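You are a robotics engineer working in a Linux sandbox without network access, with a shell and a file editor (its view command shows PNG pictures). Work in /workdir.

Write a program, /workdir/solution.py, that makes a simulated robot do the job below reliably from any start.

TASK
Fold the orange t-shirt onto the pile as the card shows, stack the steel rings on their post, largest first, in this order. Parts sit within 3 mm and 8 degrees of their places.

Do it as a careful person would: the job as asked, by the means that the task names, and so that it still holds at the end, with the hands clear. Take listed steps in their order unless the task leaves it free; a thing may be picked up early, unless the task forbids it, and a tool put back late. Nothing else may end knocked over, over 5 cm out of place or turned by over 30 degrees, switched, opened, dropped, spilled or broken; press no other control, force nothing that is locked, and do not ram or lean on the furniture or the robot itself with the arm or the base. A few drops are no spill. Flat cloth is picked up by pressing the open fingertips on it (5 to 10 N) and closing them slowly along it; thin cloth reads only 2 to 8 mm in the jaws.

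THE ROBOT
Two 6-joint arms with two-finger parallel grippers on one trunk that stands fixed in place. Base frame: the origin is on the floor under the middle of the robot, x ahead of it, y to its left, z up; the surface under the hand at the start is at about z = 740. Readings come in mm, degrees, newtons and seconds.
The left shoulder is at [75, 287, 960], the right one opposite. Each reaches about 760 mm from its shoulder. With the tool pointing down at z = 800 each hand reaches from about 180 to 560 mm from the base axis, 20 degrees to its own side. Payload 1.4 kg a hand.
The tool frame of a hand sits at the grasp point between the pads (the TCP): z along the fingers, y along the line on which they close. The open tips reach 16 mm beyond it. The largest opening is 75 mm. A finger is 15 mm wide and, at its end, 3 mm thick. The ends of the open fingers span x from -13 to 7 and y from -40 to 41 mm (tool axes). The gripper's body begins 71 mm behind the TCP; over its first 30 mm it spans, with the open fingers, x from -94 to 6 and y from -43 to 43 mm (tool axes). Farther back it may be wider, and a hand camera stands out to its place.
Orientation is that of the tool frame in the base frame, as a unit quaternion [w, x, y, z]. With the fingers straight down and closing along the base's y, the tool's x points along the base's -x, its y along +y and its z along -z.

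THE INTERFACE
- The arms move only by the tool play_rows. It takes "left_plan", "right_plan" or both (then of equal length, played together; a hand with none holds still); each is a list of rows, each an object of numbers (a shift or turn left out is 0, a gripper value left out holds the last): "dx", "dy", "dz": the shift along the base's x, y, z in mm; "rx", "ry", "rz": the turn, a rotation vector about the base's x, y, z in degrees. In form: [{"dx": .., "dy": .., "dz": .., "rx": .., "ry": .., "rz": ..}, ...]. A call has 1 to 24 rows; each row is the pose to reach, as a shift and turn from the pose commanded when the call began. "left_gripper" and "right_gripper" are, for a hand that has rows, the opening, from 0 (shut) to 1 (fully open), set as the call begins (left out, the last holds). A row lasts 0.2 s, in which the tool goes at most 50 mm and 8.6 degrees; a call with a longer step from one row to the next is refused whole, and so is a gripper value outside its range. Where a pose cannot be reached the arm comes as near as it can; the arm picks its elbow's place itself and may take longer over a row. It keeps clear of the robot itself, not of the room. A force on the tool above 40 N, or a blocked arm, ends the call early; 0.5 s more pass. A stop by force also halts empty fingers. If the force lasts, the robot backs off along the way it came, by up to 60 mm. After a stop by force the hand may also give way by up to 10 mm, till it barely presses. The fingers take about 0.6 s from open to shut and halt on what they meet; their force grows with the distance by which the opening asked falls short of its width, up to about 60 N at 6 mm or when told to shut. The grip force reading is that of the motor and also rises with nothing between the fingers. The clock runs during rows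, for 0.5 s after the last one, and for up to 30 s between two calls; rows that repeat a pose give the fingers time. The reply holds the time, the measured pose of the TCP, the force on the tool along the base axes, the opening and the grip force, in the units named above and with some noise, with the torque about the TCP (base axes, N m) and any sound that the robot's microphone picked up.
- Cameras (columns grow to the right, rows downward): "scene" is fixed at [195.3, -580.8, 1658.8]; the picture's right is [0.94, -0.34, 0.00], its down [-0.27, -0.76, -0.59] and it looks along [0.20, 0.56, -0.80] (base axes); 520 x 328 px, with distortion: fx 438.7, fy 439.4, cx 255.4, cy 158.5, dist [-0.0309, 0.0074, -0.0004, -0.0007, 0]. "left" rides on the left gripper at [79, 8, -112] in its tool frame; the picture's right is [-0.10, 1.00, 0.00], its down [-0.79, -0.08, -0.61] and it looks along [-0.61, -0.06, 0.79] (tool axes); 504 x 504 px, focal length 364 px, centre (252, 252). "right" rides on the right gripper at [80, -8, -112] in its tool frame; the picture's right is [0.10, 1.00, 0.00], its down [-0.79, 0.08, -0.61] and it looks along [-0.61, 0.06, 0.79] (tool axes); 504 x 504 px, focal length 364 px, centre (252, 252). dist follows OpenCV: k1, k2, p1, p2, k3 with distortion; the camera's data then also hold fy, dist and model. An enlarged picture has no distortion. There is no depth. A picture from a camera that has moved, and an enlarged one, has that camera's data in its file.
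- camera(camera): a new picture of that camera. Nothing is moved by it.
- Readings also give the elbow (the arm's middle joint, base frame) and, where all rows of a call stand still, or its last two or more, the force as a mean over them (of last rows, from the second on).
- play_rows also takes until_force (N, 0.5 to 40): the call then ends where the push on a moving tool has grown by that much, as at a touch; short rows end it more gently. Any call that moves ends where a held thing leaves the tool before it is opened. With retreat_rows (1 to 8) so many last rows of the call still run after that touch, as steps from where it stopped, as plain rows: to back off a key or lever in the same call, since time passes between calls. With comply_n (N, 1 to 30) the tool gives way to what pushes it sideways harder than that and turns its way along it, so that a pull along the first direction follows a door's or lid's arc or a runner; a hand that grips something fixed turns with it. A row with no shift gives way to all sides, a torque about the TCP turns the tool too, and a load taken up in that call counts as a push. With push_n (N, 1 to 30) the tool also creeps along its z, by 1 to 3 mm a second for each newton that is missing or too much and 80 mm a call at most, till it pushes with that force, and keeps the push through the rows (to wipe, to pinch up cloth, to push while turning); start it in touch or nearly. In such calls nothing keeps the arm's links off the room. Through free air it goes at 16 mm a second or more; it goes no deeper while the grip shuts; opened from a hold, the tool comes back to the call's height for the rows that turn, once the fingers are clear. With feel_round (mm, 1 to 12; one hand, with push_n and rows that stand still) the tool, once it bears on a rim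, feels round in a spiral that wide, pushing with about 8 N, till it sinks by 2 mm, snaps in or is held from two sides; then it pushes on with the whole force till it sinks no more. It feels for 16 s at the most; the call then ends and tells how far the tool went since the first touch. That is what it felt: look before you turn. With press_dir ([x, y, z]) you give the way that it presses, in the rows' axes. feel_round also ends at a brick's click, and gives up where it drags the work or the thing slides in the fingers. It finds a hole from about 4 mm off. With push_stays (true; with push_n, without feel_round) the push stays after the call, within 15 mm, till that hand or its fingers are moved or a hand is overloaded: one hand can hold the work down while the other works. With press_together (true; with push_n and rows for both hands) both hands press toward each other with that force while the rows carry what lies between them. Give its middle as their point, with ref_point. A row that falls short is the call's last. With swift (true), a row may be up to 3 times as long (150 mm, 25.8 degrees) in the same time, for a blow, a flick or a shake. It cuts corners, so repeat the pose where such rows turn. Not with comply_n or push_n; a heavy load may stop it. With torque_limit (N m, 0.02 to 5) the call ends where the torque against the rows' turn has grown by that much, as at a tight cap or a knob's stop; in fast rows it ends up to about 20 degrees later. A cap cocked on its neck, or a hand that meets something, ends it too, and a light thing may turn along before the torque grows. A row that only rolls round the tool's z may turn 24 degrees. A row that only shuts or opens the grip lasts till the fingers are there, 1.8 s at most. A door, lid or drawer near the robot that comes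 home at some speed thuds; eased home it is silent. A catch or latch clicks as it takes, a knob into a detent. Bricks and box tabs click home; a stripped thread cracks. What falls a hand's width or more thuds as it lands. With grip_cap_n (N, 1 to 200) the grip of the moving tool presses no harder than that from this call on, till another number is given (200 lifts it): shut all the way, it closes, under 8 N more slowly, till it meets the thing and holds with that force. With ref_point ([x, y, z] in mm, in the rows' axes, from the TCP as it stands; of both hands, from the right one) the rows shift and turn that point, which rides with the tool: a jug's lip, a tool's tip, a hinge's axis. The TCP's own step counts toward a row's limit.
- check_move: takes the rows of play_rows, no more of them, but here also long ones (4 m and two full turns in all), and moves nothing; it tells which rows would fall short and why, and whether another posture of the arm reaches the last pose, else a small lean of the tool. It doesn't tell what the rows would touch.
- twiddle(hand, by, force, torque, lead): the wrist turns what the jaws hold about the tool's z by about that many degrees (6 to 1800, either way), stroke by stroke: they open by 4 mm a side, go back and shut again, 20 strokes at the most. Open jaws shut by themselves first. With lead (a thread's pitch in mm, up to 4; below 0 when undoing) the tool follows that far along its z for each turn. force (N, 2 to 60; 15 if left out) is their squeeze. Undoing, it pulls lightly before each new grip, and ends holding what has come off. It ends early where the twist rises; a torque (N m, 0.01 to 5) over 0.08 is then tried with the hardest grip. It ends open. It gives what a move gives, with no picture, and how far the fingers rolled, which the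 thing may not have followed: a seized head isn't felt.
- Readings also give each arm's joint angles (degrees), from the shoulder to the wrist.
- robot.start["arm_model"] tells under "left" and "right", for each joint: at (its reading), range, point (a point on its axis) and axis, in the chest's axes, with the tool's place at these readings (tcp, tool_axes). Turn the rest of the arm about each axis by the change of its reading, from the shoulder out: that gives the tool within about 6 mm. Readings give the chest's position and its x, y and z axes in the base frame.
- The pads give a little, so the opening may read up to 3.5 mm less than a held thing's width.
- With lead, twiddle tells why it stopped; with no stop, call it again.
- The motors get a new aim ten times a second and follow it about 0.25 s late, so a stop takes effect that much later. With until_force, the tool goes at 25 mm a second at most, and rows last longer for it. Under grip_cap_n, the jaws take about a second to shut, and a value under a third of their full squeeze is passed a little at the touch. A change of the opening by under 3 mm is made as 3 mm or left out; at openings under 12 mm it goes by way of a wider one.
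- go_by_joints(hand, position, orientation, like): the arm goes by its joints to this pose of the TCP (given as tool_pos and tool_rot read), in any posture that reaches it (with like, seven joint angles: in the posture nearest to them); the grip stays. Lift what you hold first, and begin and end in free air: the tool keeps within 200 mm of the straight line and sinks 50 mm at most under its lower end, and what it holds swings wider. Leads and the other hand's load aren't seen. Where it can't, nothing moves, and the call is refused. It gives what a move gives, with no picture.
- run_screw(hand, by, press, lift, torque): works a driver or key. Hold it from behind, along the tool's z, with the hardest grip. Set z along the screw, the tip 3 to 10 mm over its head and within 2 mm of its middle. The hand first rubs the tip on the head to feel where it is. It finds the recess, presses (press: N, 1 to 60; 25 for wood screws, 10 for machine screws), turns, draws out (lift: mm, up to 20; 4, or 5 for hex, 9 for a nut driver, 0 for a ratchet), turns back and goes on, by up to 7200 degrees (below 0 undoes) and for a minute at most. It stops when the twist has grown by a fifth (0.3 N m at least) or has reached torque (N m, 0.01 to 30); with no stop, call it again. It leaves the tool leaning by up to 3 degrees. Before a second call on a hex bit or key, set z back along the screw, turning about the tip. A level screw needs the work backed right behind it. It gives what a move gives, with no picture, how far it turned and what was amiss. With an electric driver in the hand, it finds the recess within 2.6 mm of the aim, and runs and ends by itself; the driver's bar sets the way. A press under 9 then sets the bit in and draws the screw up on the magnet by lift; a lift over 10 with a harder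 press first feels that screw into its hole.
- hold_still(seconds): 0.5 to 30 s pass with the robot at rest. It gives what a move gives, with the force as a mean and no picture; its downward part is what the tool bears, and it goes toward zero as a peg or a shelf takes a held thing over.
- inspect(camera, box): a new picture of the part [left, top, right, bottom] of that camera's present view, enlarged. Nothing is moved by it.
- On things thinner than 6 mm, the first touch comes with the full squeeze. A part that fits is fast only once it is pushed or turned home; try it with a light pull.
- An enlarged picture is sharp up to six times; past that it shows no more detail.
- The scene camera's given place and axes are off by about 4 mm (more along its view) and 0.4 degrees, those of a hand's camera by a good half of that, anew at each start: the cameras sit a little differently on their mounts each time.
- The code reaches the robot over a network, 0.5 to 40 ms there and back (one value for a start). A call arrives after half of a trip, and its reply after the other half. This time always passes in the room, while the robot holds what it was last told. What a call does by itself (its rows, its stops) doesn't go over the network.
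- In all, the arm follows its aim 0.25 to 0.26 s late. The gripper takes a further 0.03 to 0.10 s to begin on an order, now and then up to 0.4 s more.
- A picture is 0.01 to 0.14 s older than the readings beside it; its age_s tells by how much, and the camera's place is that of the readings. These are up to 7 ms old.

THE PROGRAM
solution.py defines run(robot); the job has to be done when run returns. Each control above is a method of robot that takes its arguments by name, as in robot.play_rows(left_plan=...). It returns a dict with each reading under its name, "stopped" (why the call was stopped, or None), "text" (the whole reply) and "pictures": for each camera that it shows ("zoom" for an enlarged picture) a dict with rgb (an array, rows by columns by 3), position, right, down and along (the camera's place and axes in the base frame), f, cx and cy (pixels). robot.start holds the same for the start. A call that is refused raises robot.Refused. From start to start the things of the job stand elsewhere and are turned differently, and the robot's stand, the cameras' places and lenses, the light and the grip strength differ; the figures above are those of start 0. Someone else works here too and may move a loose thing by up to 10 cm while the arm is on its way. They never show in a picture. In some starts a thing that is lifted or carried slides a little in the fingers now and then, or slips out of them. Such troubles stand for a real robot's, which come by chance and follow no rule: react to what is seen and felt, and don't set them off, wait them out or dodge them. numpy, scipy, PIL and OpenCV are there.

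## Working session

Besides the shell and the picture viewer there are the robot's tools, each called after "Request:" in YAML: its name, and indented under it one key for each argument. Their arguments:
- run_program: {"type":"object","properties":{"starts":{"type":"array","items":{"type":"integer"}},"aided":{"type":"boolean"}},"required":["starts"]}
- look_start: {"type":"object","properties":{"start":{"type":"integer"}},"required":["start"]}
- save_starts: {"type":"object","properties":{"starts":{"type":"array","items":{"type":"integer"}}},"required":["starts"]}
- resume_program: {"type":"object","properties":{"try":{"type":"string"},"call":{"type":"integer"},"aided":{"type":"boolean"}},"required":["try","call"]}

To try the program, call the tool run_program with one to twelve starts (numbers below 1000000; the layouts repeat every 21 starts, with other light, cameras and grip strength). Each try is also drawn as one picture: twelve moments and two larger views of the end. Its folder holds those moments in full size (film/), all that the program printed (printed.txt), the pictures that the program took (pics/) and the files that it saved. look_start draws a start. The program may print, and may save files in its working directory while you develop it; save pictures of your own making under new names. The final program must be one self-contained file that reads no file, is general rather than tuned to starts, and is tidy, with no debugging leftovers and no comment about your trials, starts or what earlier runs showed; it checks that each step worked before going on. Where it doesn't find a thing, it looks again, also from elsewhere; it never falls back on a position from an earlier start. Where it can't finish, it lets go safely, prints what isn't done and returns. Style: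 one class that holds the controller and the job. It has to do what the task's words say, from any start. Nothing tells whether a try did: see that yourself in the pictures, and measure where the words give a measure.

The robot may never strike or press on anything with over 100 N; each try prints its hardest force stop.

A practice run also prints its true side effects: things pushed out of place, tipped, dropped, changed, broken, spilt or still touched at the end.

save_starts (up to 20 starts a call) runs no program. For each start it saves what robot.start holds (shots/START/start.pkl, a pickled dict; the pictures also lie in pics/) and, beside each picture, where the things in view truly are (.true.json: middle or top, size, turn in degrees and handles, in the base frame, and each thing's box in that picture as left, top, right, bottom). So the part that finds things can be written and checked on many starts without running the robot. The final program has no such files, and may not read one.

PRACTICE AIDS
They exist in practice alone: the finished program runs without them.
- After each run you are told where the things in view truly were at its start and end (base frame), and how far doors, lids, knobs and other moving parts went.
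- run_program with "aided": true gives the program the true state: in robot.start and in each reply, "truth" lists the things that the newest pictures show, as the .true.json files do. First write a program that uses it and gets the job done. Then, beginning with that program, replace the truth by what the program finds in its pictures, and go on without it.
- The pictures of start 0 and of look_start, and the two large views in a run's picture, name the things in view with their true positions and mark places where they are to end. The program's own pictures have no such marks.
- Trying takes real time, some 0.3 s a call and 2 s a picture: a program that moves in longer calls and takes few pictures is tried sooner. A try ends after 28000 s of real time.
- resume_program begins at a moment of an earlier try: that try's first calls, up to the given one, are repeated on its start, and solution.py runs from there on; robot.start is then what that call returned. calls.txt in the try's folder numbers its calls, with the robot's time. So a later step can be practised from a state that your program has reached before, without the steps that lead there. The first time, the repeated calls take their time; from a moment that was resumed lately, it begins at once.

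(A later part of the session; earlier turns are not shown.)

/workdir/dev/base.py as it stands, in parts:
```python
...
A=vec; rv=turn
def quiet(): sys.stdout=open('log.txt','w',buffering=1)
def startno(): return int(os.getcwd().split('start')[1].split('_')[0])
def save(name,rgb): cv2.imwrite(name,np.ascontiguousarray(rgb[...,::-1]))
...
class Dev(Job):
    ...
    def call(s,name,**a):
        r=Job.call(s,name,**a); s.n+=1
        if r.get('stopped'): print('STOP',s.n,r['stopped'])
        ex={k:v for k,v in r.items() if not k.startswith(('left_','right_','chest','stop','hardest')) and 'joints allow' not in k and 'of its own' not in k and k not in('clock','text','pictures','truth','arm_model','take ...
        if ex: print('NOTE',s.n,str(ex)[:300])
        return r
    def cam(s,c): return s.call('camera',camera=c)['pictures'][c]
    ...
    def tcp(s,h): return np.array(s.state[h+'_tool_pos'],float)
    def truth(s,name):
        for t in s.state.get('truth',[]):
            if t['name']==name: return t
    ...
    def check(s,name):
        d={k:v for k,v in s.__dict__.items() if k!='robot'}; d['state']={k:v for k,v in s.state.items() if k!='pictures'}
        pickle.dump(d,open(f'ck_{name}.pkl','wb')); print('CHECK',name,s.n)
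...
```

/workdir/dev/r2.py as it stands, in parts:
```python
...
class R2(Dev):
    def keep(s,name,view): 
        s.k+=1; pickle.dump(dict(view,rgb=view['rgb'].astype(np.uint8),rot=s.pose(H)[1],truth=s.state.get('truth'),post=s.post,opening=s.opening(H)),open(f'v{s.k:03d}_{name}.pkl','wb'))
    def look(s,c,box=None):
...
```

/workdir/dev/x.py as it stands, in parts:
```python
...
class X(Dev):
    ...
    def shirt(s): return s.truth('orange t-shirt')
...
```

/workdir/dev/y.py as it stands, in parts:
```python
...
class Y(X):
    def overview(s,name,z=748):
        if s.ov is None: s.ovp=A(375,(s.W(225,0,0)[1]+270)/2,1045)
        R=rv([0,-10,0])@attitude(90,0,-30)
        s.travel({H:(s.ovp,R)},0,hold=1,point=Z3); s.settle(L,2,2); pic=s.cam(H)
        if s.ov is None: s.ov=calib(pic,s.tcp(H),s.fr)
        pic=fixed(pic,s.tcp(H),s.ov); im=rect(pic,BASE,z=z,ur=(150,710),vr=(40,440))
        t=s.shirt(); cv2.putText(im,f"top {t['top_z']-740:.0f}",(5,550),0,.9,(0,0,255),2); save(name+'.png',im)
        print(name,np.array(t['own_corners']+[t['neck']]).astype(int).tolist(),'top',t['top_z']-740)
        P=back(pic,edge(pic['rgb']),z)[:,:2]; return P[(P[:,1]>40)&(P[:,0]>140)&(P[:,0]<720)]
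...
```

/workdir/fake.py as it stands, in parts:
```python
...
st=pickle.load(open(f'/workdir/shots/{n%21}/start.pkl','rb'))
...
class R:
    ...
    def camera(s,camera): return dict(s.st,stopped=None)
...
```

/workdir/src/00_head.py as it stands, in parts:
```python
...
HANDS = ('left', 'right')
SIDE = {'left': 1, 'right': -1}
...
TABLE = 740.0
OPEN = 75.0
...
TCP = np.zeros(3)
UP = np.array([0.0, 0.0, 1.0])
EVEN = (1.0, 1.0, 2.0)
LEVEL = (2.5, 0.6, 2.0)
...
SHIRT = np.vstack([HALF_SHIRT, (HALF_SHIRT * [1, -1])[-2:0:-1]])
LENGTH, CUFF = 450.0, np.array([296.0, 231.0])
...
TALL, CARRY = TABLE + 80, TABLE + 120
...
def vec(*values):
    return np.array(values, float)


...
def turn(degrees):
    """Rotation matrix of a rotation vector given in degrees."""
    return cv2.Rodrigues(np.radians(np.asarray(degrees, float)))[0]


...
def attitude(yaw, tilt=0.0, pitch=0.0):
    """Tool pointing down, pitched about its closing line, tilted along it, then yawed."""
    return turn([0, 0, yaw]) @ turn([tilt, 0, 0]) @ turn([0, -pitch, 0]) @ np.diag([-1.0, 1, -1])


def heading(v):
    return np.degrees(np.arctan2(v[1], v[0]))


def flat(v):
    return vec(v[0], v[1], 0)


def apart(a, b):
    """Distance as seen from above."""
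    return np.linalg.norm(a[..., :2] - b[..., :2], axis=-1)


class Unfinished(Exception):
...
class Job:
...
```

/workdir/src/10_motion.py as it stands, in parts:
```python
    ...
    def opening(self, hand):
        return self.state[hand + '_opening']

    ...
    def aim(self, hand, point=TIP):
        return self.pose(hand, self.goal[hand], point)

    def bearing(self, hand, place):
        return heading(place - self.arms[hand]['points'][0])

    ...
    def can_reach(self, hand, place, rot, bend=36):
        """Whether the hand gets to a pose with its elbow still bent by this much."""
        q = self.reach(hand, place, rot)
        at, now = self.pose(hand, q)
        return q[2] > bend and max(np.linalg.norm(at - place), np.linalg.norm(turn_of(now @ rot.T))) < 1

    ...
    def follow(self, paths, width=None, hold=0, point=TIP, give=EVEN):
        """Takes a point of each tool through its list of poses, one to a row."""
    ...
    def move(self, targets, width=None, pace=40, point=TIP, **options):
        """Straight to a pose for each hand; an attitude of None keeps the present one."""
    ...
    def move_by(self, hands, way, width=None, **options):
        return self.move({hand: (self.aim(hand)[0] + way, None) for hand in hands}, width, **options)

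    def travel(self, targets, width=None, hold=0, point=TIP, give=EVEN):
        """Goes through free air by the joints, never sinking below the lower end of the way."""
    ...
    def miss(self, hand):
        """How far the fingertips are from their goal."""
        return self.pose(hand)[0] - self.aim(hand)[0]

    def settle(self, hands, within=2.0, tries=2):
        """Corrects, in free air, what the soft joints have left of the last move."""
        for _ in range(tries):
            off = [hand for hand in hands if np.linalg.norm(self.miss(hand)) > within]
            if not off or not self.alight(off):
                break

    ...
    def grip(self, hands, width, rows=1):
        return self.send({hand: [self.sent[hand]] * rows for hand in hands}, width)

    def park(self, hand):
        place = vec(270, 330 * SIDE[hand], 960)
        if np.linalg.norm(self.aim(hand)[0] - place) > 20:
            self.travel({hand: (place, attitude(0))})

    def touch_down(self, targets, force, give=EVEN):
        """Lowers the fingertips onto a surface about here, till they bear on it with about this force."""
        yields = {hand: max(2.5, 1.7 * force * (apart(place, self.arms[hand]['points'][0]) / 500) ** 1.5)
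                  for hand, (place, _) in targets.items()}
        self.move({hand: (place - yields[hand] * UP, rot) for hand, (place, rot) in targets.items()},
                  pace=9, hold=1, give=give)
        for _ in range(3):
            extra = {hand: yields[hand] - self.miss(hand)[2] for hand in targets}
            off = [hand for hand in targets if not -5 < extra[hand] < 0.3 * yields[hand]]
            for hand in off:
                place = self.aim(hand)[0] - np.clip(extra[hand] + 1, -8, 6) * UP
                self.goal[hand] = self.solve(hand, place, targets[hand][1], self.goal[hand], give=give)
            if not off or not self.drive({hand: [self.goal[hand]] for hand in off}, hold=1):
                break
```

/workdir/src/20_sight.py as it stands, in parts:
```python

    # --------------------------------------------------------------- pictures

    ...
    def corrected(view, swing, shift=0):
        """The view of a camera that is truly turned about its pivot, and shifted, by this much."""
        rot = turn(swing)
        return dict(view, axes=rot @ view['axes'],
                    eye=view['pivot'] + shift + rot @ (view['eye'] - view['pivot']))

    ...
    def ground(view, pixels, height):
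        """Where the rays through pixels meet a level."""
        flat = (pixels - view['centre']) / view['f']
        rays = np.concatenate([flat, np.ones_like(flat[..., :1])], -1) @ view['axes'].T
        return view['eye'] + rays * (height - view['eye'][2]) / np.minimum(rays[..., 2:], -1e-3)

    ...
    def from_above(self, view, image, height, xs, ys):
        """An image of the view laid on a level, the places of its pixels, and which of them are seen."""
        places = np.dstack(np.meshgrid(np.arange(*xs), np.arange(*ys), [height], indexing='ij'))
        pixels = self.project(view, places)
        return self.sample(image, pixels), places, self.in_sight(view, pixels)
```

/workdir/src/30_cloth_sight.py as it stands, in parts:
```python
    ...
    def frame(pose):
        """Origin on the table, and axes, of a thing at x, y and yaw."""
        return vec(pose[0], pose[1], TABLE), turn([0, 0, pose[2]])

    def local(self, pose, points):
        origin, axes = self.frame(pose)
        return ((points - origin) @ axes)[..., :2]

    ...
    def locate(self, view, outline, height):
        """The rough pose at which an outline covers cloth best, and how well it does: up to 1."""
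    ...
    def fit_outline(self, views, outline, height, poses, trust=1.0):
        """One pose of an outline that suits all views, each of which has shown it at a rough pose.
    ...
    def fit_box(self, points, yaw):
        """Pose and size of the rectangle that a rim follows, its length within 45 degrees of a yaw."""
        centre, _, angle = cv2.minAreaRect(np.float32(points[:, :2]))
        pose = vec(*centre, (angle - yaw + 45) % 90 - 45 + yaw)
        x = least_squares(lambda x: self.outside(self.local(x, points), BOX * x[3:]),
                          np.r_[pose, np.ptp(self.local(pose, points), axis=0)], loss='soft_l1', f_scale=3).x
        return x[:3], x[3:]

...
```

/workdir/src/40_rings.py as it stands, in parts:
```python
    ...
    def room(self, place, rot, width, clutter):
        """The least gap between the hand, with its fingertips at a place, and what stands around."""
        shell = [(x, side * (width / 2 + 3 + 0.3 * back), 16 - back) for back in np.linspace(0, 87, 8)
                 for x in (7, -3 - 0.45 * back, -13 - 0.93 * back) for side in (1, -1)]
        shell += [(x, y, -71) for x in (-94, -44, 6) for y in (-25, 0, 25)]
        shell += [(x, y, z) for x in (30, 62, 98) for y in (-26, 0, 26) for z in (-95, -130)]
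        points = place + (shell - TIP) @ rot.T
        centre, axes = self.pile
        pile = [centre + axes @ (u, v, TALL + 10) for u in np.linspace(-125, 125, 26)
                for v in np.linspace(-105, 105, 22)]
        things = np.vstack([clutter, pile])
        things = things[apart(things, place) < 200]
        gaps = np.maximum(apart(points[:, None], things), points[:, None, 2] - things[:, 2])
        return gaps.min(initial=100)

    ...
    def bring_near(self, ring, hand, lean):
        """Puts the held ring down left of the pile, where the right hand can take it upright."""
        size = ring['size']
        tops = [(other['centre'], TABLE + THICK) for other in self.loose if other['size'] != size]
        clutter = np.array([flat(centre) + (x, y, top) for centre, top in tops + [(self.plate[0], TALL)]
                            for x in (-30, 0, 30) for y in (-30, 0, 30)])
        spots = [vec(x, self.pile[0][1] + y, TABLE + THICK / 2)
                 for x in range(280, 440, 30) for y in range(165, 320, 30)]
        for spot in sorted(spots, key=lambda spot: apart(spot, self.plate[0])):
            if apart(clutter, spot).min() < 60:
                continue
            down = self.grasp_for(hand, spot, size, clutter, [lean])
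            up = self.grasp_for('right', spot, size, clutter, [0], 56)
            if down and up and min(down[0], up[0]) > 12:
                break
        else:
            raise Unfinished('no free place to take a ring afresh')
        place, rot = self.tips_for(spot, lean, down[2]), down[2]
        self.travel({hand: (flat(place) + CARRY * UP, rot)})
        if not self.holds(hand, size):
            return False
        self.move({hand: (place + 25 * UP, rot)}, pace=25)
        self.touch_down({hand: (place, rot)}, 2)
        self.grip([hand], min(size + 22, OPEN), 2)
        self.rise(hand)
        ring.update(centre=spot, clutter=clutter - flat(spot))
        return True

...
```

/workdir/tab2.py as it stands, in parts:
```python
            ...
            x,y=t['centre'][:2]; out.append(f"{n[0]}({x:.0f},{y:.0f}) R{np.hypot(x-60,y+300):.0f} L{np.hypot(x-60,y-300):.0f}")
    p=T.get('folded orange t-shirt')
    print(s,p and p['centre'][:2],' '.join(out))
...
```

```bash
cd /workdir; cat > src/35_fold.py <<'E'

    # ---------------------------------------------------------- folding

    def overview(self, y):
        """A picture of the table's left side from high up, with the left hand's camera."""
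        self.travel({'left': (vec(375, y / 2 + 135, 1045), turn([0, -10, 0]) @ attitude(90, 0, -27))},
                    0, hold=1, point=TCP)
        self.settle(['left'], 4, 1)
        return self.corrected(self.look('left'), *self.skew)

    def scene(self):
        rows, columns = self.robot.start['pictures']['scene']['rgb'].shape[:2]
        return self.look('scene', (0, 0, columns, rows))

    def find_shirt(self):
        """Finds the spread shirt, and from its known shape how the left camera truly sits."""
        self.travel({hand: (vec(200, 520 * SIDE[hand], 1000), attitude(50 * SIDE[hand])) for hand in HANDS}, 0)
        scene = self.scene()
        rough, score = self.locate(scene, SHIRT, TABLE + 3)
        self.skew = np.zeros((2, 3))
        view = self.overview(rough[1] if score > 0.3 else 260)
        pose, score = self.locate(view, SHIRT, TABLE + 3)
        if score < 0.4:
            raise Unfinished('the spread shirt was not found')
        views = [view, scene] if apart(pose, rough) < 60 else [view]
        self.shirt, self.skew = self.fit_outline(views, SHIRT, TABLE + 3, [pose, rough])

    def follow_shirt(self):
        view = self.overview(self.shirt[1])
        self.shirt = self.fit_outline([view], SHIRT, TABLE + 3, [self.shirt], 30)[0]
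        return view

    def measure(self, pose, height, yaw=None):
        """Pose and size of the folded shirt that lies about here, and its rim."""
        view = self.overview(pose[1] + 60)
        points = self.ground(view, self.rim(view), TABLE + height)
        points = points[(points[:, 1] > self.pile[1] + 135) & (points[:, 0] < 715) & (points[:, 0] > 140)]
        if len(points) < 200:
            raise Unfinished('the shirt was lost from sight')
        return *self.fit_box(points, pose[2] if yaw is None else yaw), points

    def pinch(self, targets, slide, force):
        """Presses the open fingertips on the cloth and shuts them, sliding along by so much."""
        self.touch_down(targets, force, LEVEL)
        self.follow({hand: [(self.aim(hand)[0] + slide * k / 3, rot) for k in (1, 2, 3, 3)]
                     for hand, (_, rot) in targets.items()}, 0, give=LEVEL)
        return all(self.opening(hand) > 0.8 for hand in targets)

    def fold_side(self, side):
        """Takes a sleeve by the middle of its cuff and lays it over, which brings the side along."""
        o, hand, width = self.o, 'left', 32
        origin, axes = self.frame(self.shirt)
        along, out = axes[:, 0], side * axes[:, 1]
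        cuff, beyond = origin + CUFF[0] * along + CUFF[1] * out, 0.875 * out - 0.484 * along

        def rot(share):
            return turn(along * side * 60 * share) @ attitude(self.shirt[2] + side * 29 * (1 - 2 * share))

        place = cuff - beyond * (2 + width / 2)
        self.travel({hand: (place + 85 * UP, rot(0))}, width, give=LEVEL)
        self.move({hand: (place + 26 * UP, rot(0))}, pace=20, hold=1, give=LEVEL)
        self.settle([hand], 4, 1)
        place += beyond * (self.edge_near(self.look(hand), cuff + 3 * UP, beyond, half=30) or 0)
        if not self.pinch({hand: (place + UP, rot(0))}, -beyond * width / 2, 5):
            return False
        start, reach = place - beyond * width / 2, CUFF[1] - 0.875 * (2 + width) - o['e']
        end = origin + (CUFF[0] + 0.484 * (2 + width) + o['du']) * along + (o['e'] - reach + 3) * out
        path = []
        for share in np.linspace(0, 1, 17)[1:]:
            rise, way = np.sin(np.pi * share), (1 - np.cos(np.pi * share)) / 2
            path.append((start + (end - start) * way - o['bulge'] * rise ** 2 * along
                         + (2 + 11 * way + o['hk'] * reach * rise) * UP, rot(share)))
        self.follow({hand: path}, give=LEVEL)
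        held = self.opening(hand) > 0.8
        self.grip([hand], 25)
        onward = -0.875 * out - 0.484 * along
        self.move_by([hand], 25 * onward + 6 * UP, pace=15, give=LEVEL)
        self.move_by([hand], 15 * onward + 55 * UP, pace=25, give=LEVEL)
        return held

    def shove(self, start, end, spin=0.0, force=9):
        """Slides and spins the cloth on the table under the left hand's open fingertips."""
        hand = 'left'
        yaw = (self.bearing(hand, start) + self.bearing(hand, end) - spin) / 2
        if abs(spin) < 45:
            yaw = max(yaw - 70, -90 - spin / 2)
        self.travel({hand: (flat(start) + (TABLE + 90) * UP, attitude(yaw))}, OPEN, give=LEVEL)
        self.move({hand: (flat(start) + (TABLE + 35) * UP, attitude(yaw))}, pace=25, give=LEVEL)
        self.touch_down({hand: (flat(start) + (TABLE + 5) * UP, attitude(yaw))}, force, LEVEL)
        sunk, level = self.miss(hand)[2], self.pose(hand)[0][2]
        count = int(max(abs(spin) / 7, apart(start, end) / 12)) + 1
        path = []
        for share in np.linspace(0, 1, count + 1)[1:]:
            place = flat(start + (end - start) * share)
            depth = sunk * self.yields(hand, place) / self.yields(hand, start)
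            path.append((place + (level - depth) * UP, attitude(yaw + spin * share)))
        self.follow({hand: path}, hold=1, give=LEVEL)
        self.move({hand: (flat(self.pose(hand)[0]) + (TABLE + 90) * UP, None)}, pace=25, give=LEVEL)

    def pair(self, pose, ahead, height, spread, tilt=0.0):
        """Poses for both hands side by side, their jaws closing along a frame's x."""
        origin, axes = self.frame(pose)
        return {hand: (origin + axes @ (ahead, spread[hand], height),
                       axes @ turn([0, tilt, 0]) @ attitude(-90 * SIDE[hand], 0, 22)) for hand in HANDS}

    def carry(self, pairs, **options):
        return self.follow({hand: [pair[hand] for pair in pairs] for hand in HANDS}, give=LEVEL, **options)

    def take_edge(self, edge, half, width, beyond, tilt, thick, force):
        """Pinches the cloth's near edge with both hands. Gives how they stand apart, or None."""
        along, spread = self.frame(edge)[1][:, 0], {hand: SIDE[hand] * half for hand in HANDS}
        inset = width / 2 * np.cos(np.radians(tilt))
        for hand, target in self.pair(edge, inset - beyond, 100, spread, tilt).items():
            self.travel({hand: target}, width, give=LEVEL)
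        self.move(self.pair(edge, inset - beyond, 28 + thick, spread, tilt), pace=20, hold=1, give=LEVEL)
        self.settle(HANDS, 4, 1)
        targets = self.pair(edge, inset - beyond, 2 - width / 2 * np.sin(np.radians(tilt)), spread, tilt)
        for hand, (place, _) in self.pair(edge, 0, thick / 2, spread).items():
            targets[hand][0][:] -= along * (self.edge_near(self.look(hand), place, -along) or 0)
        if not self.pinch(targets, along * inset * self.o['keep'], force):
            return None
        return {hand: self.local(edge, self.pose(hand)[0])[1] - SIDE[hand] for hand in HANDS}

    def fold_hem(self, hem):
        """Lifts the hem, which draws the collar within reach, and lays it on the shoulders."""
        o = self.o
        width, beyond, tilt = o['hem']
        spread = self.take_edge(hem, 64, width, beyond, tilt, 5, 6)
        if spread is None:
            return False
        lift, along = o['h'], self.frame(hem)[1][:, 0]
        taken = width - beyond
        start = taken - width / 2 * (1 - o['keep'])
        self.carry([self.pair(hem, start + 10 * share, 3 + lift * share, spread, tilt)
                    for share in np.linspace(0, 1, 11)[1:]])
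        collar = LENGTH - (0.95 * lift - 91)
        end, leaf = collar - o['short'], 205 - taken
        spine = end - leaf
        path = [self.pair(hem, (start + 10) * (1 - share) + spine * share, lift + (leaf - lift) * share, spread, tilt)
                for share in (0.25, 0.5, 0.75, 1)]
        path += [self.pair(hem, spine + leaf * np.sin(a), 22 + (leaf - 22) * np.cos(a) ** 1.3, spread,
                           tilt + (o['t1'] - tilt) * a / 1.57) for a in np.linspace(0, 1.0, 9)[1:]]
        path += [self.pair(hem, end - 28, 55, spread, o['t1'] * 0.7)]
        self.carry(path, hold=1)
        seen = [self.edge_near(self.look(hand), place, along, 40) for hand, (place, _)
                in self.pair(hem, collar - 5, 4, {hand: SIDE[hand] * 52 for hand in HANDS}).items()]
        seen = [off for off in seen if off is not None]
        end += np.mean(seen) if seen else 0
        self.move(self.pair(hem, end, 22, spread, o['t1']), pace=14, give=LEVEL)
        self.let_go(along, o['wipe'])
        return True

    def let_go(self, onward, wipe):
        self.grip(HANDS, 25 + wipe / 3, 2)
        self.move_by(HANDS, (25 + wipe) * onward + 4 * UP, pace=14, give=LEVEL)
        self.move_by(HANDS, 70 * UP, pace=25, give=LEVEL)

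    def turn_over(self, collar, length):
        """Hangs the packet from its shoulders and lays it on the pile, fold first."""
        o = self.o
        width, beyond, tilt = o['top']
        spread = self.take_edge(collar, 62, width, beyond, tilt, 16, 9)
        if spread is None:
            return False
        taken = width - beyond
        start, hang = taken - width / 2 * (1 - o['keep']), length - 0.6 * taken
        self.carry([self.pair(collar, start + 75 * share, 6 + (hang + 70) * share, spread, tilt)
                    for share in np.linspace(0, 1, 12)[1:]])
        near = -length / 2 - o['drag']
        here = vec(*self.frame(collar)[0][:2] + (start + 75) * self.frame(collar)[1][:2, 0], collar[2])
        there = vec(*self.frame(self.pile)[0][:2] + near * self.frame(self.pile)[1][:2, 0], self.pile[2])
        self.carry([self.pair(here + (there - here) * (1 - np.cos(a)) / 2, 0, hang + 76, spread, tilt)
                    for a in np.linspace(0, np.pi, 19)[1:]], hold=3)
        end = length / 2 - 0.6 * taken
        path = [self.pair(self.pile, near, hang + 76 - k * 12, spread, tilt) for k in (1, 2, 3)]
        path += [self.pair(self.pile, near + (end - near) * (1 - (1 - share) ** 1.6),
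                           42 + 20 + (hang - 22) * (1 - share) ** 1.15, spread, tilt + (o['t1'] - tilt) * share)
                 for share in np.linspace(0, 1, 17)[1:]]
        self.carry(path)
        self.let_go(self.frame(self.pile)[1][:, 0], o['wipe'])
        return True

    def ahead(self, pose, distance):
        return pose + distance * vec(*self.frame(pose)[1][:2, 0], 0)

    def fold_shirt(self):
        self.bend = 55
        self.find_shirt()
        for side in (-1, 1):
            for _ in range(3):
                if self.fold_side(side):
                    break
                self.follow_shirt()
            if side < 0:
                self.follow_shirt()
        strip, size, _ = self.measure(self.ahead(self.shirt, LENGTH / 2), 5)
        hem = self.ahead(strip, -size[0] / 2)
        way = vec(228 - hem[0], max(-75, min(140 - hem[1], 0)), 0)
        press = self.frame(self.ahead(hem, 240))[0]
        self.shove(press, press + way)
        strip, size, _ = self.measure(strip + way, 5)
        self.fold_hem(self.ahead(strip, -size[0] / 2))
        self.park('right')
        packet, size, _ = self.measure(strip, 10)
        for tried in range(3):
            spin = -packet[2] if tried else 180 * np.sign(packet[2]) - packet[2]
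            place = vec(238 + size[0] / 2, max(packet[1], self.pile[1] + 285), TABLE)
            if tried and abs(spin) < 7 and abs(packet[0] - place[0]) < 12:
                break
            self.shove(self.frame(packet)[0], place, spin, 12)
            packet, size, rim = self.measure(place, 10, 0)
        ends = np.percentile(self.local(packet, rim)[:, 0], (2, 95))
        self.turn_over(self.ahead(packet, ends[0] + 5), ends[1] - ends[0])
        self.bend = 35
E
python3 - <<'E'
p='/workdir/src/10_motion.py'; s=open(p).read()
s=s.replace("""    def touch_down(self, targets, force, give=EVEN):
        \"\"\"Lowers the fingertips onto a surface about here, till they bear on it with about this force.\"\"\"
        yields = {hand: max(2.5, 1.7 * force * (apart(place, self.arms[hand]['points'][0]) / 500) ** 1.5)
                  for hand, (place, _) in targets.items()}
""","""    def yields(self, hand, place):
        \"\"\"By how much the arm gives here for each newton that it presses down with.\"\"\"
        return 1.7 * (apart(place, self.arms[hand]['points'][0]) / 500) ** 1.5

    def touch_down(self, targets, force, give=EVEN):
        \"\"\"Lowers the fingertips onto a surface about here, till they bear on it with about this force.\"\"\"
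        yields = {hand: max(2.5, force * self.yields(hand, place)) for hand, (place, _) in targets.items()}
""")
open(p,'w').write(s)
p='/workdir/src/40_rings.py'; s=open(p).read()
s=s.replace("centre, axes = self.pile\n","centre, axes = self.frame(self.pile)\n").replace("axes @ (u, v, TALL + 10)","axes @ (u, v, TALL + 10 - TABLE)").replace("self.pile[0][1] + y","self.pile[1] + y")
open(p,'w').write(s)
p='/workdir/dev/base.py'; s=open(p).read()
s=s.replace("'joints allow' not in k and 'of its own' not in k","'joints allow' not in k and 'own' not in k")
open(p,'w').write(s)
E
cat > dev/c.py <<'E'
class C(Dev):
    k=0; tag=''
    def T(s):
        t=s.truth('orange t-shirt'); s.lastT=t or getattr(s,'lastT',None); return s.lastT
    def tl(s,pose=None):
        t=s.T(); P=np.array(t['own_corners']+[t['neck']],float)
        if pose is not None: P[:,:2]=s.local(pose,P)
        return (P-[0,0,740]).astype(int).tolist(),'top',t['top_z']-740
    def keep(s,name,view):
        s.k+=1; pickle.dump(dict(view,rgb=view['rgb'].astype(np.uint8),truth=s.state.get('truth'),poses={h:s.pose(h) for h in HANDS},shirt=s.shirt,pile=s.pile),open(f'v{s.k:03d}_{name}.pkl','wb'))
    def look(s,c,box=None):
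        v=Job.look(s,c,box); s.keep(s.tag+c,v); return v
    def snapshot(s,name,hands=HANDS):
        ims=[s.cam(h)['rgb'][:330] for h in hands]; save(name+'.png',np.vstack(ims)[::-1,::-1])
    def top(s,view,name,z,xs=(150,710),ys=(0,450),base=740,marks=()):
        im=s.from_above(view,view['rgb'],z,xs,ys)[0].clip(0,255).astype(np.uint8).copy()
        for pose,outline in marks:
            o,ax=s.frame(pose); P=o[:2]+outline@ax[:2,:2].T-[xs[0],ys[0]]; cv2.polylines(im,[np.int32(P[:,::-1])],True,(0,0,255),1)
        im=im[::-1,::-1].copy(); cv2.putText(im,f"top {s.T()['top_z']-base:.0f}",(5,len(im)-8),0,.9,(0,0,255),2); save(name+'.png',im)
    no=0
    def overview(s,y):
        v=Job.overview(s,y); s.top(v,f'o{s.no}',748); print(f'o{s.no}',*s.tl()); s.no+=1; return v
    def follow_shirt(s):
        v=Job.follow_shirt(s); P=s.local(s.shirt,s.ground(v,s.rim(v),745)); P=P[(P[:,1]<0)&(P[:,1]>-200)]
        print('  shirt',s.shirt,'fold',[int(-P[abs(P[:,0]-u)<8,1].min(initial=0)) for u in (20,140,260,340,400)]); return v
    def measure(s,*a):
        p,z,r=Job.measure(s,*a); P=s.local(p,r); P=P[abs(P[:,1])<190]
        us=np.linspace(-z[0]/2+20,z[0]/2-35,5)
        print('  box',p,z,'ends',np.percentile(P[:,0],(1,99)),'L',[int(P[abs(P[:,0]-u)<8,1].max(initial=0)) for u in us],'R',[int(-P[abs(P[:,0]-u)<8,1].min(initial=0)) for u in us]); return p,z,r
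    def edge_near(s,*a,**k):
        r=Job.edge_near(s,*a,**k); print('  edge',r if r is None else round(r,1)); return r
    def brief(s,tag,hands):
        print(f'  [{s.n}] {tag} t={s.state["clock"]} rt={time.time()-s.t0:.0f}',*[f"| {s.pose(h)[0]} e{s.miss(h)} z{s.pose(h)[1][:2,2].round(1)} Fz{s.state[h+'_force'][2]} o{s.opening(h)}" for h in hands])
    def touch_down(s,t,*a,**k):
        Job.touch_down(s,t,*a,**k); s.brief('down',t)
    def pinch(s,t,*a):
        r=Job.pinch(s,t,*a); s.brief('shut',t)
        if len(t)==2: s.snapshot(s.tag+'0')
        return r
    def fold_hem(s,hem):
        s.check('hem'); s.tag='h'; s.ref=hem; r=Job.fold_hem(s,hem); s.tag=''; return r
    def turn_over(s,*a):
        s.check('turn'); s.tag='t'; s.ref=s.pile; print('  turn',a); r=Job.turn_over(s,*a); s.tag=''; return r
    def carry(s,*a,**k):
        r=Job.carry(s,*a,**k); s.brief('carried',HANDS)
        if k.get('hold')==3: save('hang.png',s.scene()['rgb'].astype(np.uint8)); s.snapshot('t1'); print('  hang',*s.tl(s.ref))
        return r
    def let_go(s,*a):
        s.brief('laid',HANDS); s.snapshot(s.tag+'2'); print('  laid',*s.tl(s.ref)); Job.let_go(s,*a)
    def pile_view(s,name):
        s.park('left')
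        s.travel({'right':(A(s.pile[0]-10,s.pile[1]-55,1010),turn([0,-10,0])@attitude(-90,0,-33))},0,hold=1,point=TCP); s.tag=name; v=s.look('right'); s.tag=''
        return v
    def result(s):
        v=s.pile_view('res'); x,y=s.pile[:2].astype(int); s.top(v,'res',795,(x-170,x+170),(y-170,y+170),782)
        t=s.T(); print('RESULT rect',s.local(s.pile,np.array(t['corners'])).astype(int).tolist(),'own',*s.tl(s.pile))
        s.park('right'); s.travel({'left':(A(x,y+250,850),attitude(-90,0,25))},OPEN,hold=1); s.snapshot('side',['left'])
def true_pile(b,robot):
    b.park('left'); b.travel({'right':(A(280,-235,1010),turn([0,-10,0])@attitude(-90,0,-33))},0,hold=1,point=TCP); b.tag='p0'; b.look('right')
    t=max([t for t in b.state['truth']+robot.start['truth'] if t['name'].startswith('folded')],key=lambda t:t['centre'][2]); b.pile=A(*t['centre'][:2],t['yaw']+90)
    b.pile_view('p1')
E
cat > dev/c1.py <<'E'
SIDES=[dict(bulge=20,du=8,hk=.45),dict(bulge=35,du=8,hk=.5),dict(bulge=20,du=8,hk=.65),dict(bulge=35,du=15,hk=.6)]
HEMS=[dict(hem=(28,-3,0)),dict(hem=(34,8,-8)),dict(hem=(40,8,-8))]
TOPS=[dict(top=(52,8,-12)),dict(top=(44,8,-22)),dict(top=(44,-5,0)),dict(top=(60,10,-15))]
def run(robot):
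    quiet(); b=C(robot); k=startno()//21%12
    b.o=dict(e=96,keep=1,h=(290,240)[k//6],t1=30,short=30,drag=8,wipe=(0,30)[k//2%2],**SIDES[k%4],**HEMS[k%3],**TOPS[k//3]); print(b.o)
    true_pile(b,robot); print('pile',b.pile)
    try: b.fold_shirt()
    except Unfinished as e: print('UNFINISHED',e)
    b.result()
E
cat > mkc.sh <<'E'
#!/bin/bash
cd /workdir; ./mk.sh src/00_head.py src/10_motion.py src/20_sight.py src/30_cloth_sight.py src/35_fold.py src/40_rings.py dev/base.py dev/c.py "$@"
E
chmod +x mkc.sh; ./mkc.sh dev/c1.py
cat > /tmp/fk.py <<'E'
import cv2
def pic(s,c):
    if c=='scene':
        p=dict(st['pictures']['scene']); return p
    j=s.j; tcp,rot=s.p[c]; sg=S.SIDE[c]
    ax=rot@np.array([[-.1*sg,1,0],[-.79,-.08*sg,-.61],[-.61,-.06*sg,.79]]).T; eye=tcp+rot@[79,8*sg,-112]
    im=np.full((504,504,3),190,np.uint8); v=dict(eye=eye,axes=ax,f=364,centre=np.array([251.5,251.5]))
    t=[t for t in st['truth'] if t['name']=='orange t-shirt'][0]; C=np.array(t['own_corners']); o=(C[0]+C[1])/2; yaw=S.heading(t['neck']-o)
    s.nb=getattr(s,'nb',0)+(c=='left' and tcp[2]>1000)
    out=S.SHIRT if s.nb<3 else S.BOX*[440,185]+[220,0] if s.nb<5 else S.BOX*[225,185]+[170,-70]
    uv=np.dstack(np.meshgrid(np.arange(504.),np.arange(504.))); G=j.ground(v,uv,743); P=j.local([o[0],o[1],yaw],G)
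    m=cv2.fillPoly(np.zeros((1000,1000),np.uint8),[np.int32(out+300)],1); m=cv2.remap(m,np.float32(P[...,0]+300),np.float32(P[...,1]+300),0)
    im[m>0]=(230,120,50)
    return dict(rgb=im,position=eye,right=ax[:,0],down=ax[:,1],along=ax[:,2],f=364,cx=252,cy=252)
R.camera=lambda s,camera: dict(s.st,stopped=None,pictures={camera:pic(s,camera)})
R.inspect=lambda s,camera,box: dict(s.st,stopped=None,pictures={'zoom':pic(s,camera)})
pr=R.play_rows
def play(s,**a):
    r=pr(s,**a)
    for h in S.HANDS:
        if h+'_gripper' in a: s.st[h+'_opening']=r[h+'_opening']=max(3,75*a[h+'_gripper'])
    return dict(r,text='')
R.play_rows=play
E
cp /tmp/fk.py fk.py; time python3 fake.py 6 fk.py; cut -c1-230 /tmp/f_start6/log.txt
```

```text
Traceback (most recent call last):
  File "/workdir/fake.py", line 26, in <module>
    if len(sys.argv)>2: exec(open(sys.argv[2]).read())
                             ~~~~^^^^^^^^^^^^^
FileNotFoundError: [Errno 2] No such file or directory: 'fk.py'

real	0m0.832s
user	0m0.851s
sys	0m0.143s
cut: /tmp/f_start6/log.txt: No such file or directory
```

```bash
cd /workdir; time python3 fake.py 6 /workdir/fk.py; cut -c1-230 /tmp/f_start6/log.txt
```

```text
{'e': 96, 'keep': 1, 'h': 290, 't1': 30, 'short': 30, 'drag': 8, 'wipe': 0, 'bulge': 20, 'du': 8, 'hk': 0.45, 'hem': (28, -3, 0), 'top': (52, 8, -12)}
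pile [ 292. -121.    2.]
o0 [[225, 150, 2], [209, 483, 2], [551, 585, 3], [575, 81, 3], [651, 337, 2]] top 8.0
  edge -3.4
  [18] down t=30.8 rt=2 | [538.8 105.7 751.8] e[ 6.5 -9.5 23.5] z[ 0.2 -0.1] Fz0.9 o32.0
  [19] shut t=32.1 rt=3 | [534.5 132.4 713. ] e[ -4.9   2.8 -15.3] z[ 0.1 -0.1] Fz0.9 o3
o1 [[225, 150, 2], [209, 483, 2], [551, 585, 3], [575, 81, 3], [651, 337, 2]] top 8.0
  shirt [217.4 314.2   2.4] fold [167, 167, 195, 0, 173]
  edge 3.7
  [34] down t=53.2 rt=3 | [519.7 548.9 751.9] e[ 9.   3.6 23.8] z[0.2 0.1] Fz0.9 o32.0
  [35] shut t=54.5 rt=3 | [514.4 528.2 712.8] e[ -4.6  -3.5 -15.4] z[0.1 0.1] Fz0.9 o3
o2 [[225, 150, 2], [209, 483, 2], [551, 585, 3], [575, 81, 3], [651, 337, 2]] top 8.0
  box [436.6 323.6   2.4] [438.1 184.8] ends [-219.9  220.6] L [93, 93, 0, 0, 93] R [93, 93, 93, 93, 93]
  [48] down t=81.1 rt=4 | [467.2 323.6 742.9] e[ 9.7 -0.8 14.7] z[ 0. -0.] Fz0.9 o75.0
o3 [[225, 150, 2], [209, 483, 2], [551, 585, 3], [575, 81, 3], [651, 337, 2]] top 8.0
  box [436.8 323.3   2.4] [437.8 184.6] ends [-219.8  220.5] L [93, 93, 0, 0, 93] R [93, 93, 93, 93, 93]
CHECK hem 54
  edge 1.9
  edge 1.0
  [66] down t=124.4 rt=5 | [240.3 379.2 721.2] e[ 9.8  0.6 -1.5] z[ 0.  -0.3] Fz0.9 o28.0 | [241.5 260.  752.2] e[ 4.8  9.1 26.9] z[-0.   0.5] Fz-0.7 o28.0
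  [67] shut t=127.0 rt=5 | [245.7 375.4 721.6] e[ 1.2 -3.9 -1.2] z[ 0.  -0.3] Fz0.9 o3 | [249.9 245.5 708.7] e[ -0.7  -5.9 -16.6] z[-0.   0.5] Fz-0.7 o3
  [70] carried t=133.2 rt=6 | [ 258.2  375.2 1044.4] e[-2.7  1.2  6. ] z[0.2 0.1] Fz0.9 o3 | [ 263.4  249.4 1058.5] e[ 1.6  2.4 25.5] z[-0.   0.8] Fz-0.7 o3
  [71] carried t=140.6 rt=6 | [429.7 382.9 787.3] e[ 6.7  1.2 -7.7] z[-0.3 -0.4] Fz0.9 o3 | [424.5 247.9 777.8] e[ -3.5  -5.8 -17.2] z[-0.1  0.9] Fz-0.7 o3
  edge None
  edge None
  [74] laid t=144.4 rt=6 | [447.  382.5 757.2] e[-2.9 -0.2 -5.1] z[-0.4 -0.1] Fz0.9 o3 | [458.1 249.3 755.2] e[ 5.7 -2.  -8. ] z[0. 1.] Fz-0.7 o3
  laid [[0, -164, 2], [-2, 169, 2], [343, 256, 3], [346, -247, 3], [433, 4, 2]] top 8.0
o4 [[225, 150, 2], [209, 483, 2], [551, 585, 3], [575, 81, 3], [651, 337, 2]] top 8.0
  box [389.  252.6   2.4] [222.2 183. ] ends [-112.   112.4] L [92, 92, 92, 91, 0] R [92, 92, 92, 92, 92]
  [89] down t=178.1 rt=7 | [404.1 247.7 737.4] e[15.1 -4.8  9.5] z[ 0. -0.] Fz0.9 o75.0
o5 [[225, 150, 2], [209, 483, 2], [551, 585, 3], [575, 81, 3], [651, 337, 2]] top 8.0
  box [389.2 252.    2.4] [222.1 182.8] ends [-112.   112.4] L [92, 92, 92, 0, 0] R [92, 92, 92, 92, 92]
  [100] down t=202.3 rt=8 | [403.7 247.3 738.7] e[14.5 -4.7 10.8] z[ 0. -0.] Fz0.9 o75.0
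o6 [[225, 150, 2], [209, 483, 2], [551, 585, 3], [575, 81, 3], [651, 337, 2]] top 8.0
  box [389.2 252.    2.4] [222.1 182.8] ends [-112.   112.4] L [92, 92, 92, 0, 0] R [92, 92, 92, 92, 92]
  [111] down t=228.3 rt=9 | [403.7 247.3 738.7] e[14.5 -4.7 10.8] z[ 0. -0.] Fz0.9 o75.0
o7 [[225, 150, 2], [209, 483, 2], [551, 585, 3], [575, 81, 3], [651, 337, 2]] top 8.0
  box [389.2 252.    2.4] [222.1 182.8] ends [-112.   112.4] L [92, 92, 92, 0, 0] R [92, 92, 92, 92, 92]
CHECK turn 117
  turn (array([282.3, 247.5,   2.4]), np.float64(223.81520853686328))
  edge 5.0
  edge 4.2
  [128] down t=267.7 rt=10 | [299.9 312.9 723.3] e[ 7.8  2.9 -1.3] z[ 0.2 -0.4] Fz0.9 o52.0 | [303.5 195.1 745.3] e[ 5.3  8.9 22.7] z[0.2 0.4] Fz-0.7 o52.0
  [129] shut t=270.3 rt=10 | [316.5 309.1 721.9] e[-1.1 -1.9 -2.7] z[ 0.2 -0.4] Fz0.9 o3 | [323.  183.3 713.4] e[-0.6 -3.9 -9.2] z[0.2 0.4] Fz-0.7 o3
  [132] carried t=276.1 rt=10 | [ 397.8  312.2 1011.9] e[-1.   0.6 -1.5] z[ 0.2 -0.4] Fz0.9 o3 | [ 406.5  189.9 1039.9] e[ 2.6  2.3 26.5] z[0.1 0.8] Fz-0.7 o3
  [133] carried t=285.5 rt=11 | [ 169.8  -66.  1011.9] e[-0.3  0.1 -1.6] z[ 0.2 -0.3] Fz0.9 o3 | [ 168.9 -193.6 1009.1] e[-5.5 -3.6 -4.4] z[0.2 0.4] Fz-0.7 o3
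  hang [[-57, 273, 2], [-61, 606, 2], [283, 696, 3], [289, 192, 3], [374, 445, 2]] top 8.0
  [137] carried t=294.1 rt=11 | [381.  -61.9 795.5] e[ 5.6 -3.  -6.5] z[-0.4 -0.6] Fz0.9 o3 | [ 378.7 -182.6  799.2] e[-1.   0.3 -2.8] z[-0.5  0.4] Fz-0.7 o3
  [137] laid t=294.1 rt=11 | [381.  -61.9 795.5] e[ 5.6 -3.  -6.5] z[-0.4 -0.6] Fz0.9 o3 | [ 378.7 -182.6  799.2] e[-1.   0.3 -2.8] z[-0.5  0.4] Fz-0.7 o3
  laid [[-57, 273, 2], [-61, 606, 2], [283, 696, 3], [289, 192, 3], [374, 445, 2]] top 8.0
RESULT rect [[-61, 606], [-57, 273], [289, 192], [283, 696]] own [[-57, 273, 2], [-61, 606, 2], [283, 696, 3], [289, 192, 3], [374, 445, 2]] top 8.0
real	0m12.593s
user	0m12.143s
sys	0m0.699s
```

```bash
cd /workdir; python3 - <<'E'
p='src/35_fold.py'; s=open(p).read()
a=s.index("    def pair(self"); b=s.index("    def carry(self")
s=s[:a]+'''    def pair(self, pose, ahead, height, spread, tilt=0.0, pitch=22.0):
        """Poses for both hands side by side, their jaws closing along a frame's x."""
        origin, axes = self.frame(pose)
        return {hand: (origin + axes @ (ahead, across, height),
                       axes @ turn([0, lean, 0]) @ attitude(-90 * SIDE[hand], 0, pitch))
                for hand, across, lean in zip(HANDS, spread, tilt * np.ones(2))}

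    def trailing(self, pose, ahead, height, spread, pitch):
        """How far each hand can lean over forward here, without being pitched by more than this."""
        tilts = np.arange(self.o['t1'], -11, -5)
        return vec(*(next((tilt for tilt in tilts if self.can_reach(
            hand, *self.pair(pose, ahead, height, spread, tilt, pitch)[hand], self.bend + 1)), tilts[-1])
            for hand in HANDS))

'''+s[b:]
s=s.replace("{hand: SIDE[hand] * half for hand in HANDS}","vec(half, -half)").replace("{hand: SIDE[hand] * 52 for hand in HANDS}","(52, -52)")
s=s.replace("return {hand: self.local(edge, self.pose(hand)[0])[1] - SIDE[hand] for hand in HANDS}","return vec(*(self.local(edge, self.pose(hand)[0])[1] - SIDE[hand] for hand in HANDS))")
s=s.replace("3 + lift * share, spread, tilt)","3 + lift * share, spread, tilt + (-25 - tilt) * share)")
s=s.replace("lift + (leaf - lift) * share, spread, tilt)","lift + (leaf - lift) * share, spread, -25)")
s=s.replace("        spine = end - leaf\n","        spine, last = end - leaf, self.trailing(hem, end + 10, 22, spread, 44)\n")
s=s.replace("tilt + (o['t1'] - tilt) * a / 1.57) for a","-25 + (last + 25) * a / 1.3) for a").replace("55, spread, o['t1'] * 0.7)]","55, spread, last)]").replace("end, 22, spread, o['t1'])","end, 22, spread, last)")
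s=s.replace("6 + (hang + 70) * share, spread, tilt)","6 + (hang + 70) * share, spread,\n                              tilt + (-25 - tilt) * share)").replace("hang + 76, spread, tilt)","hang + 76, spread, -25)").replace("hang + 76 - k * 12, spread, tilt)","hang + 76 - k * 12, spread, -25)")
s=s.replace("        path = [self.pair(self.pile, near, hang","        last = self.trailing(self.pile, end + 10, 62, spread, 50)\n        path = [self.pair(self.pile, near, hang").replace("spread, tilt + (o['t1'] - tilt) * share)","spread, -25 + (last + 25) * share)")
s=s.replace("self.bend = 55","self.bend = 52")
s=s.replace("""        self.move_by(HANDS, (25 + wipe) * onward + 4 * UP, pace=14, give=LEVEL)
        self.move_by(HANDS, 70 * UP, pace=25, give=LEVEL)""","""        self.move_by(HANDS, (25 + wipe) * onward + 4 * UP, pace=14, give=(0.6, 2.5, 2))
        self.move_by(HANDS, 70 * UP, pace=25)""")
open(p,'w').write(s)
E
./mkc.sh dev/c1.py; python3 fake.py 4 /workdir/fk.py; grep -E 'carried|laid t' /tmp/f_start4/log.txt | cut -c1-200
```

```text
  [68] carried t=120.9 rt=6 | [ 250.5  230.3 1034.2] e[-0.8  1.7  1.2] z[ 0.4 -0.3] Fz-0.1 o3 | [ 266.1   98.2 1053.5] e[ 5.2 -1.6 20.5] z[0.4 0.4] Fz0.0 o3
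  [69] carried t=127.9 rt=7 | [416.  240.6 791.7] e[-1.3 -0.4 -3.3] z[-0.4 -0.4] Fz-0.1 o3 | [436.4 115.6 799.7] e[9.5 3.4 4.7] z[-0.1  0.5] Fz0.0 o3
  [72] laid t=130.5 rt=7 | [442.5 248.3 756.5] e[-2.7  5.3 -5.5] z[-0.4 -0.4] Fz-0.1 o3 | [457.9 110.8 757.1] e[ 3.  -3.4 -4.9] z[-0.1  0.6] Fz0.0 o3
  [129] carried t=262.5 rt=11 | [ 398.5  171.7 1012.9] e[ 2.6  4.6 -0.4] z[ 0.4 -0.3] Fz-0.1 o3 | [ 415.1   40.8 1020.3] e[10.  -3.7  7.1] z[0.4 0.4] Fz0.0 o3
  [130] carried t=271.9 rt=11 | [ 214.1 -191.6 1009.5] e[-4.1 -9.7 -3.7] z[ 0.4 -0.4] Fz-0.1 o3 | [ 227.3 -306.9 1027.5] e[ 2.7 -2.3 14.3] z[0.4 0.4] Fz0.0 o3
  [134] carried t=280.5 rt=12 | [ 426.7 -173.3  796.6] e[ 3.6 -2.2 -5.3] z[-0.1 -0.7] Fz-0.1 o3 | [ 432.1 -294.   808.9] e[ 2.5 -0.2  6.9] z[-0.3  0.4] Fz0.0 o3
  [134] laid t=280.5 rt=12 | [ 426.7 -173.3  796.6] e[ 3.6 -2.2 -5.3] z[-0.1 -0.7] Fz-0.1 o3 | [ 432.1 -294.   808.9] e[ 2.5 -0.2  6.9] z[-0.3  0.4] Fz0.0 o3
```

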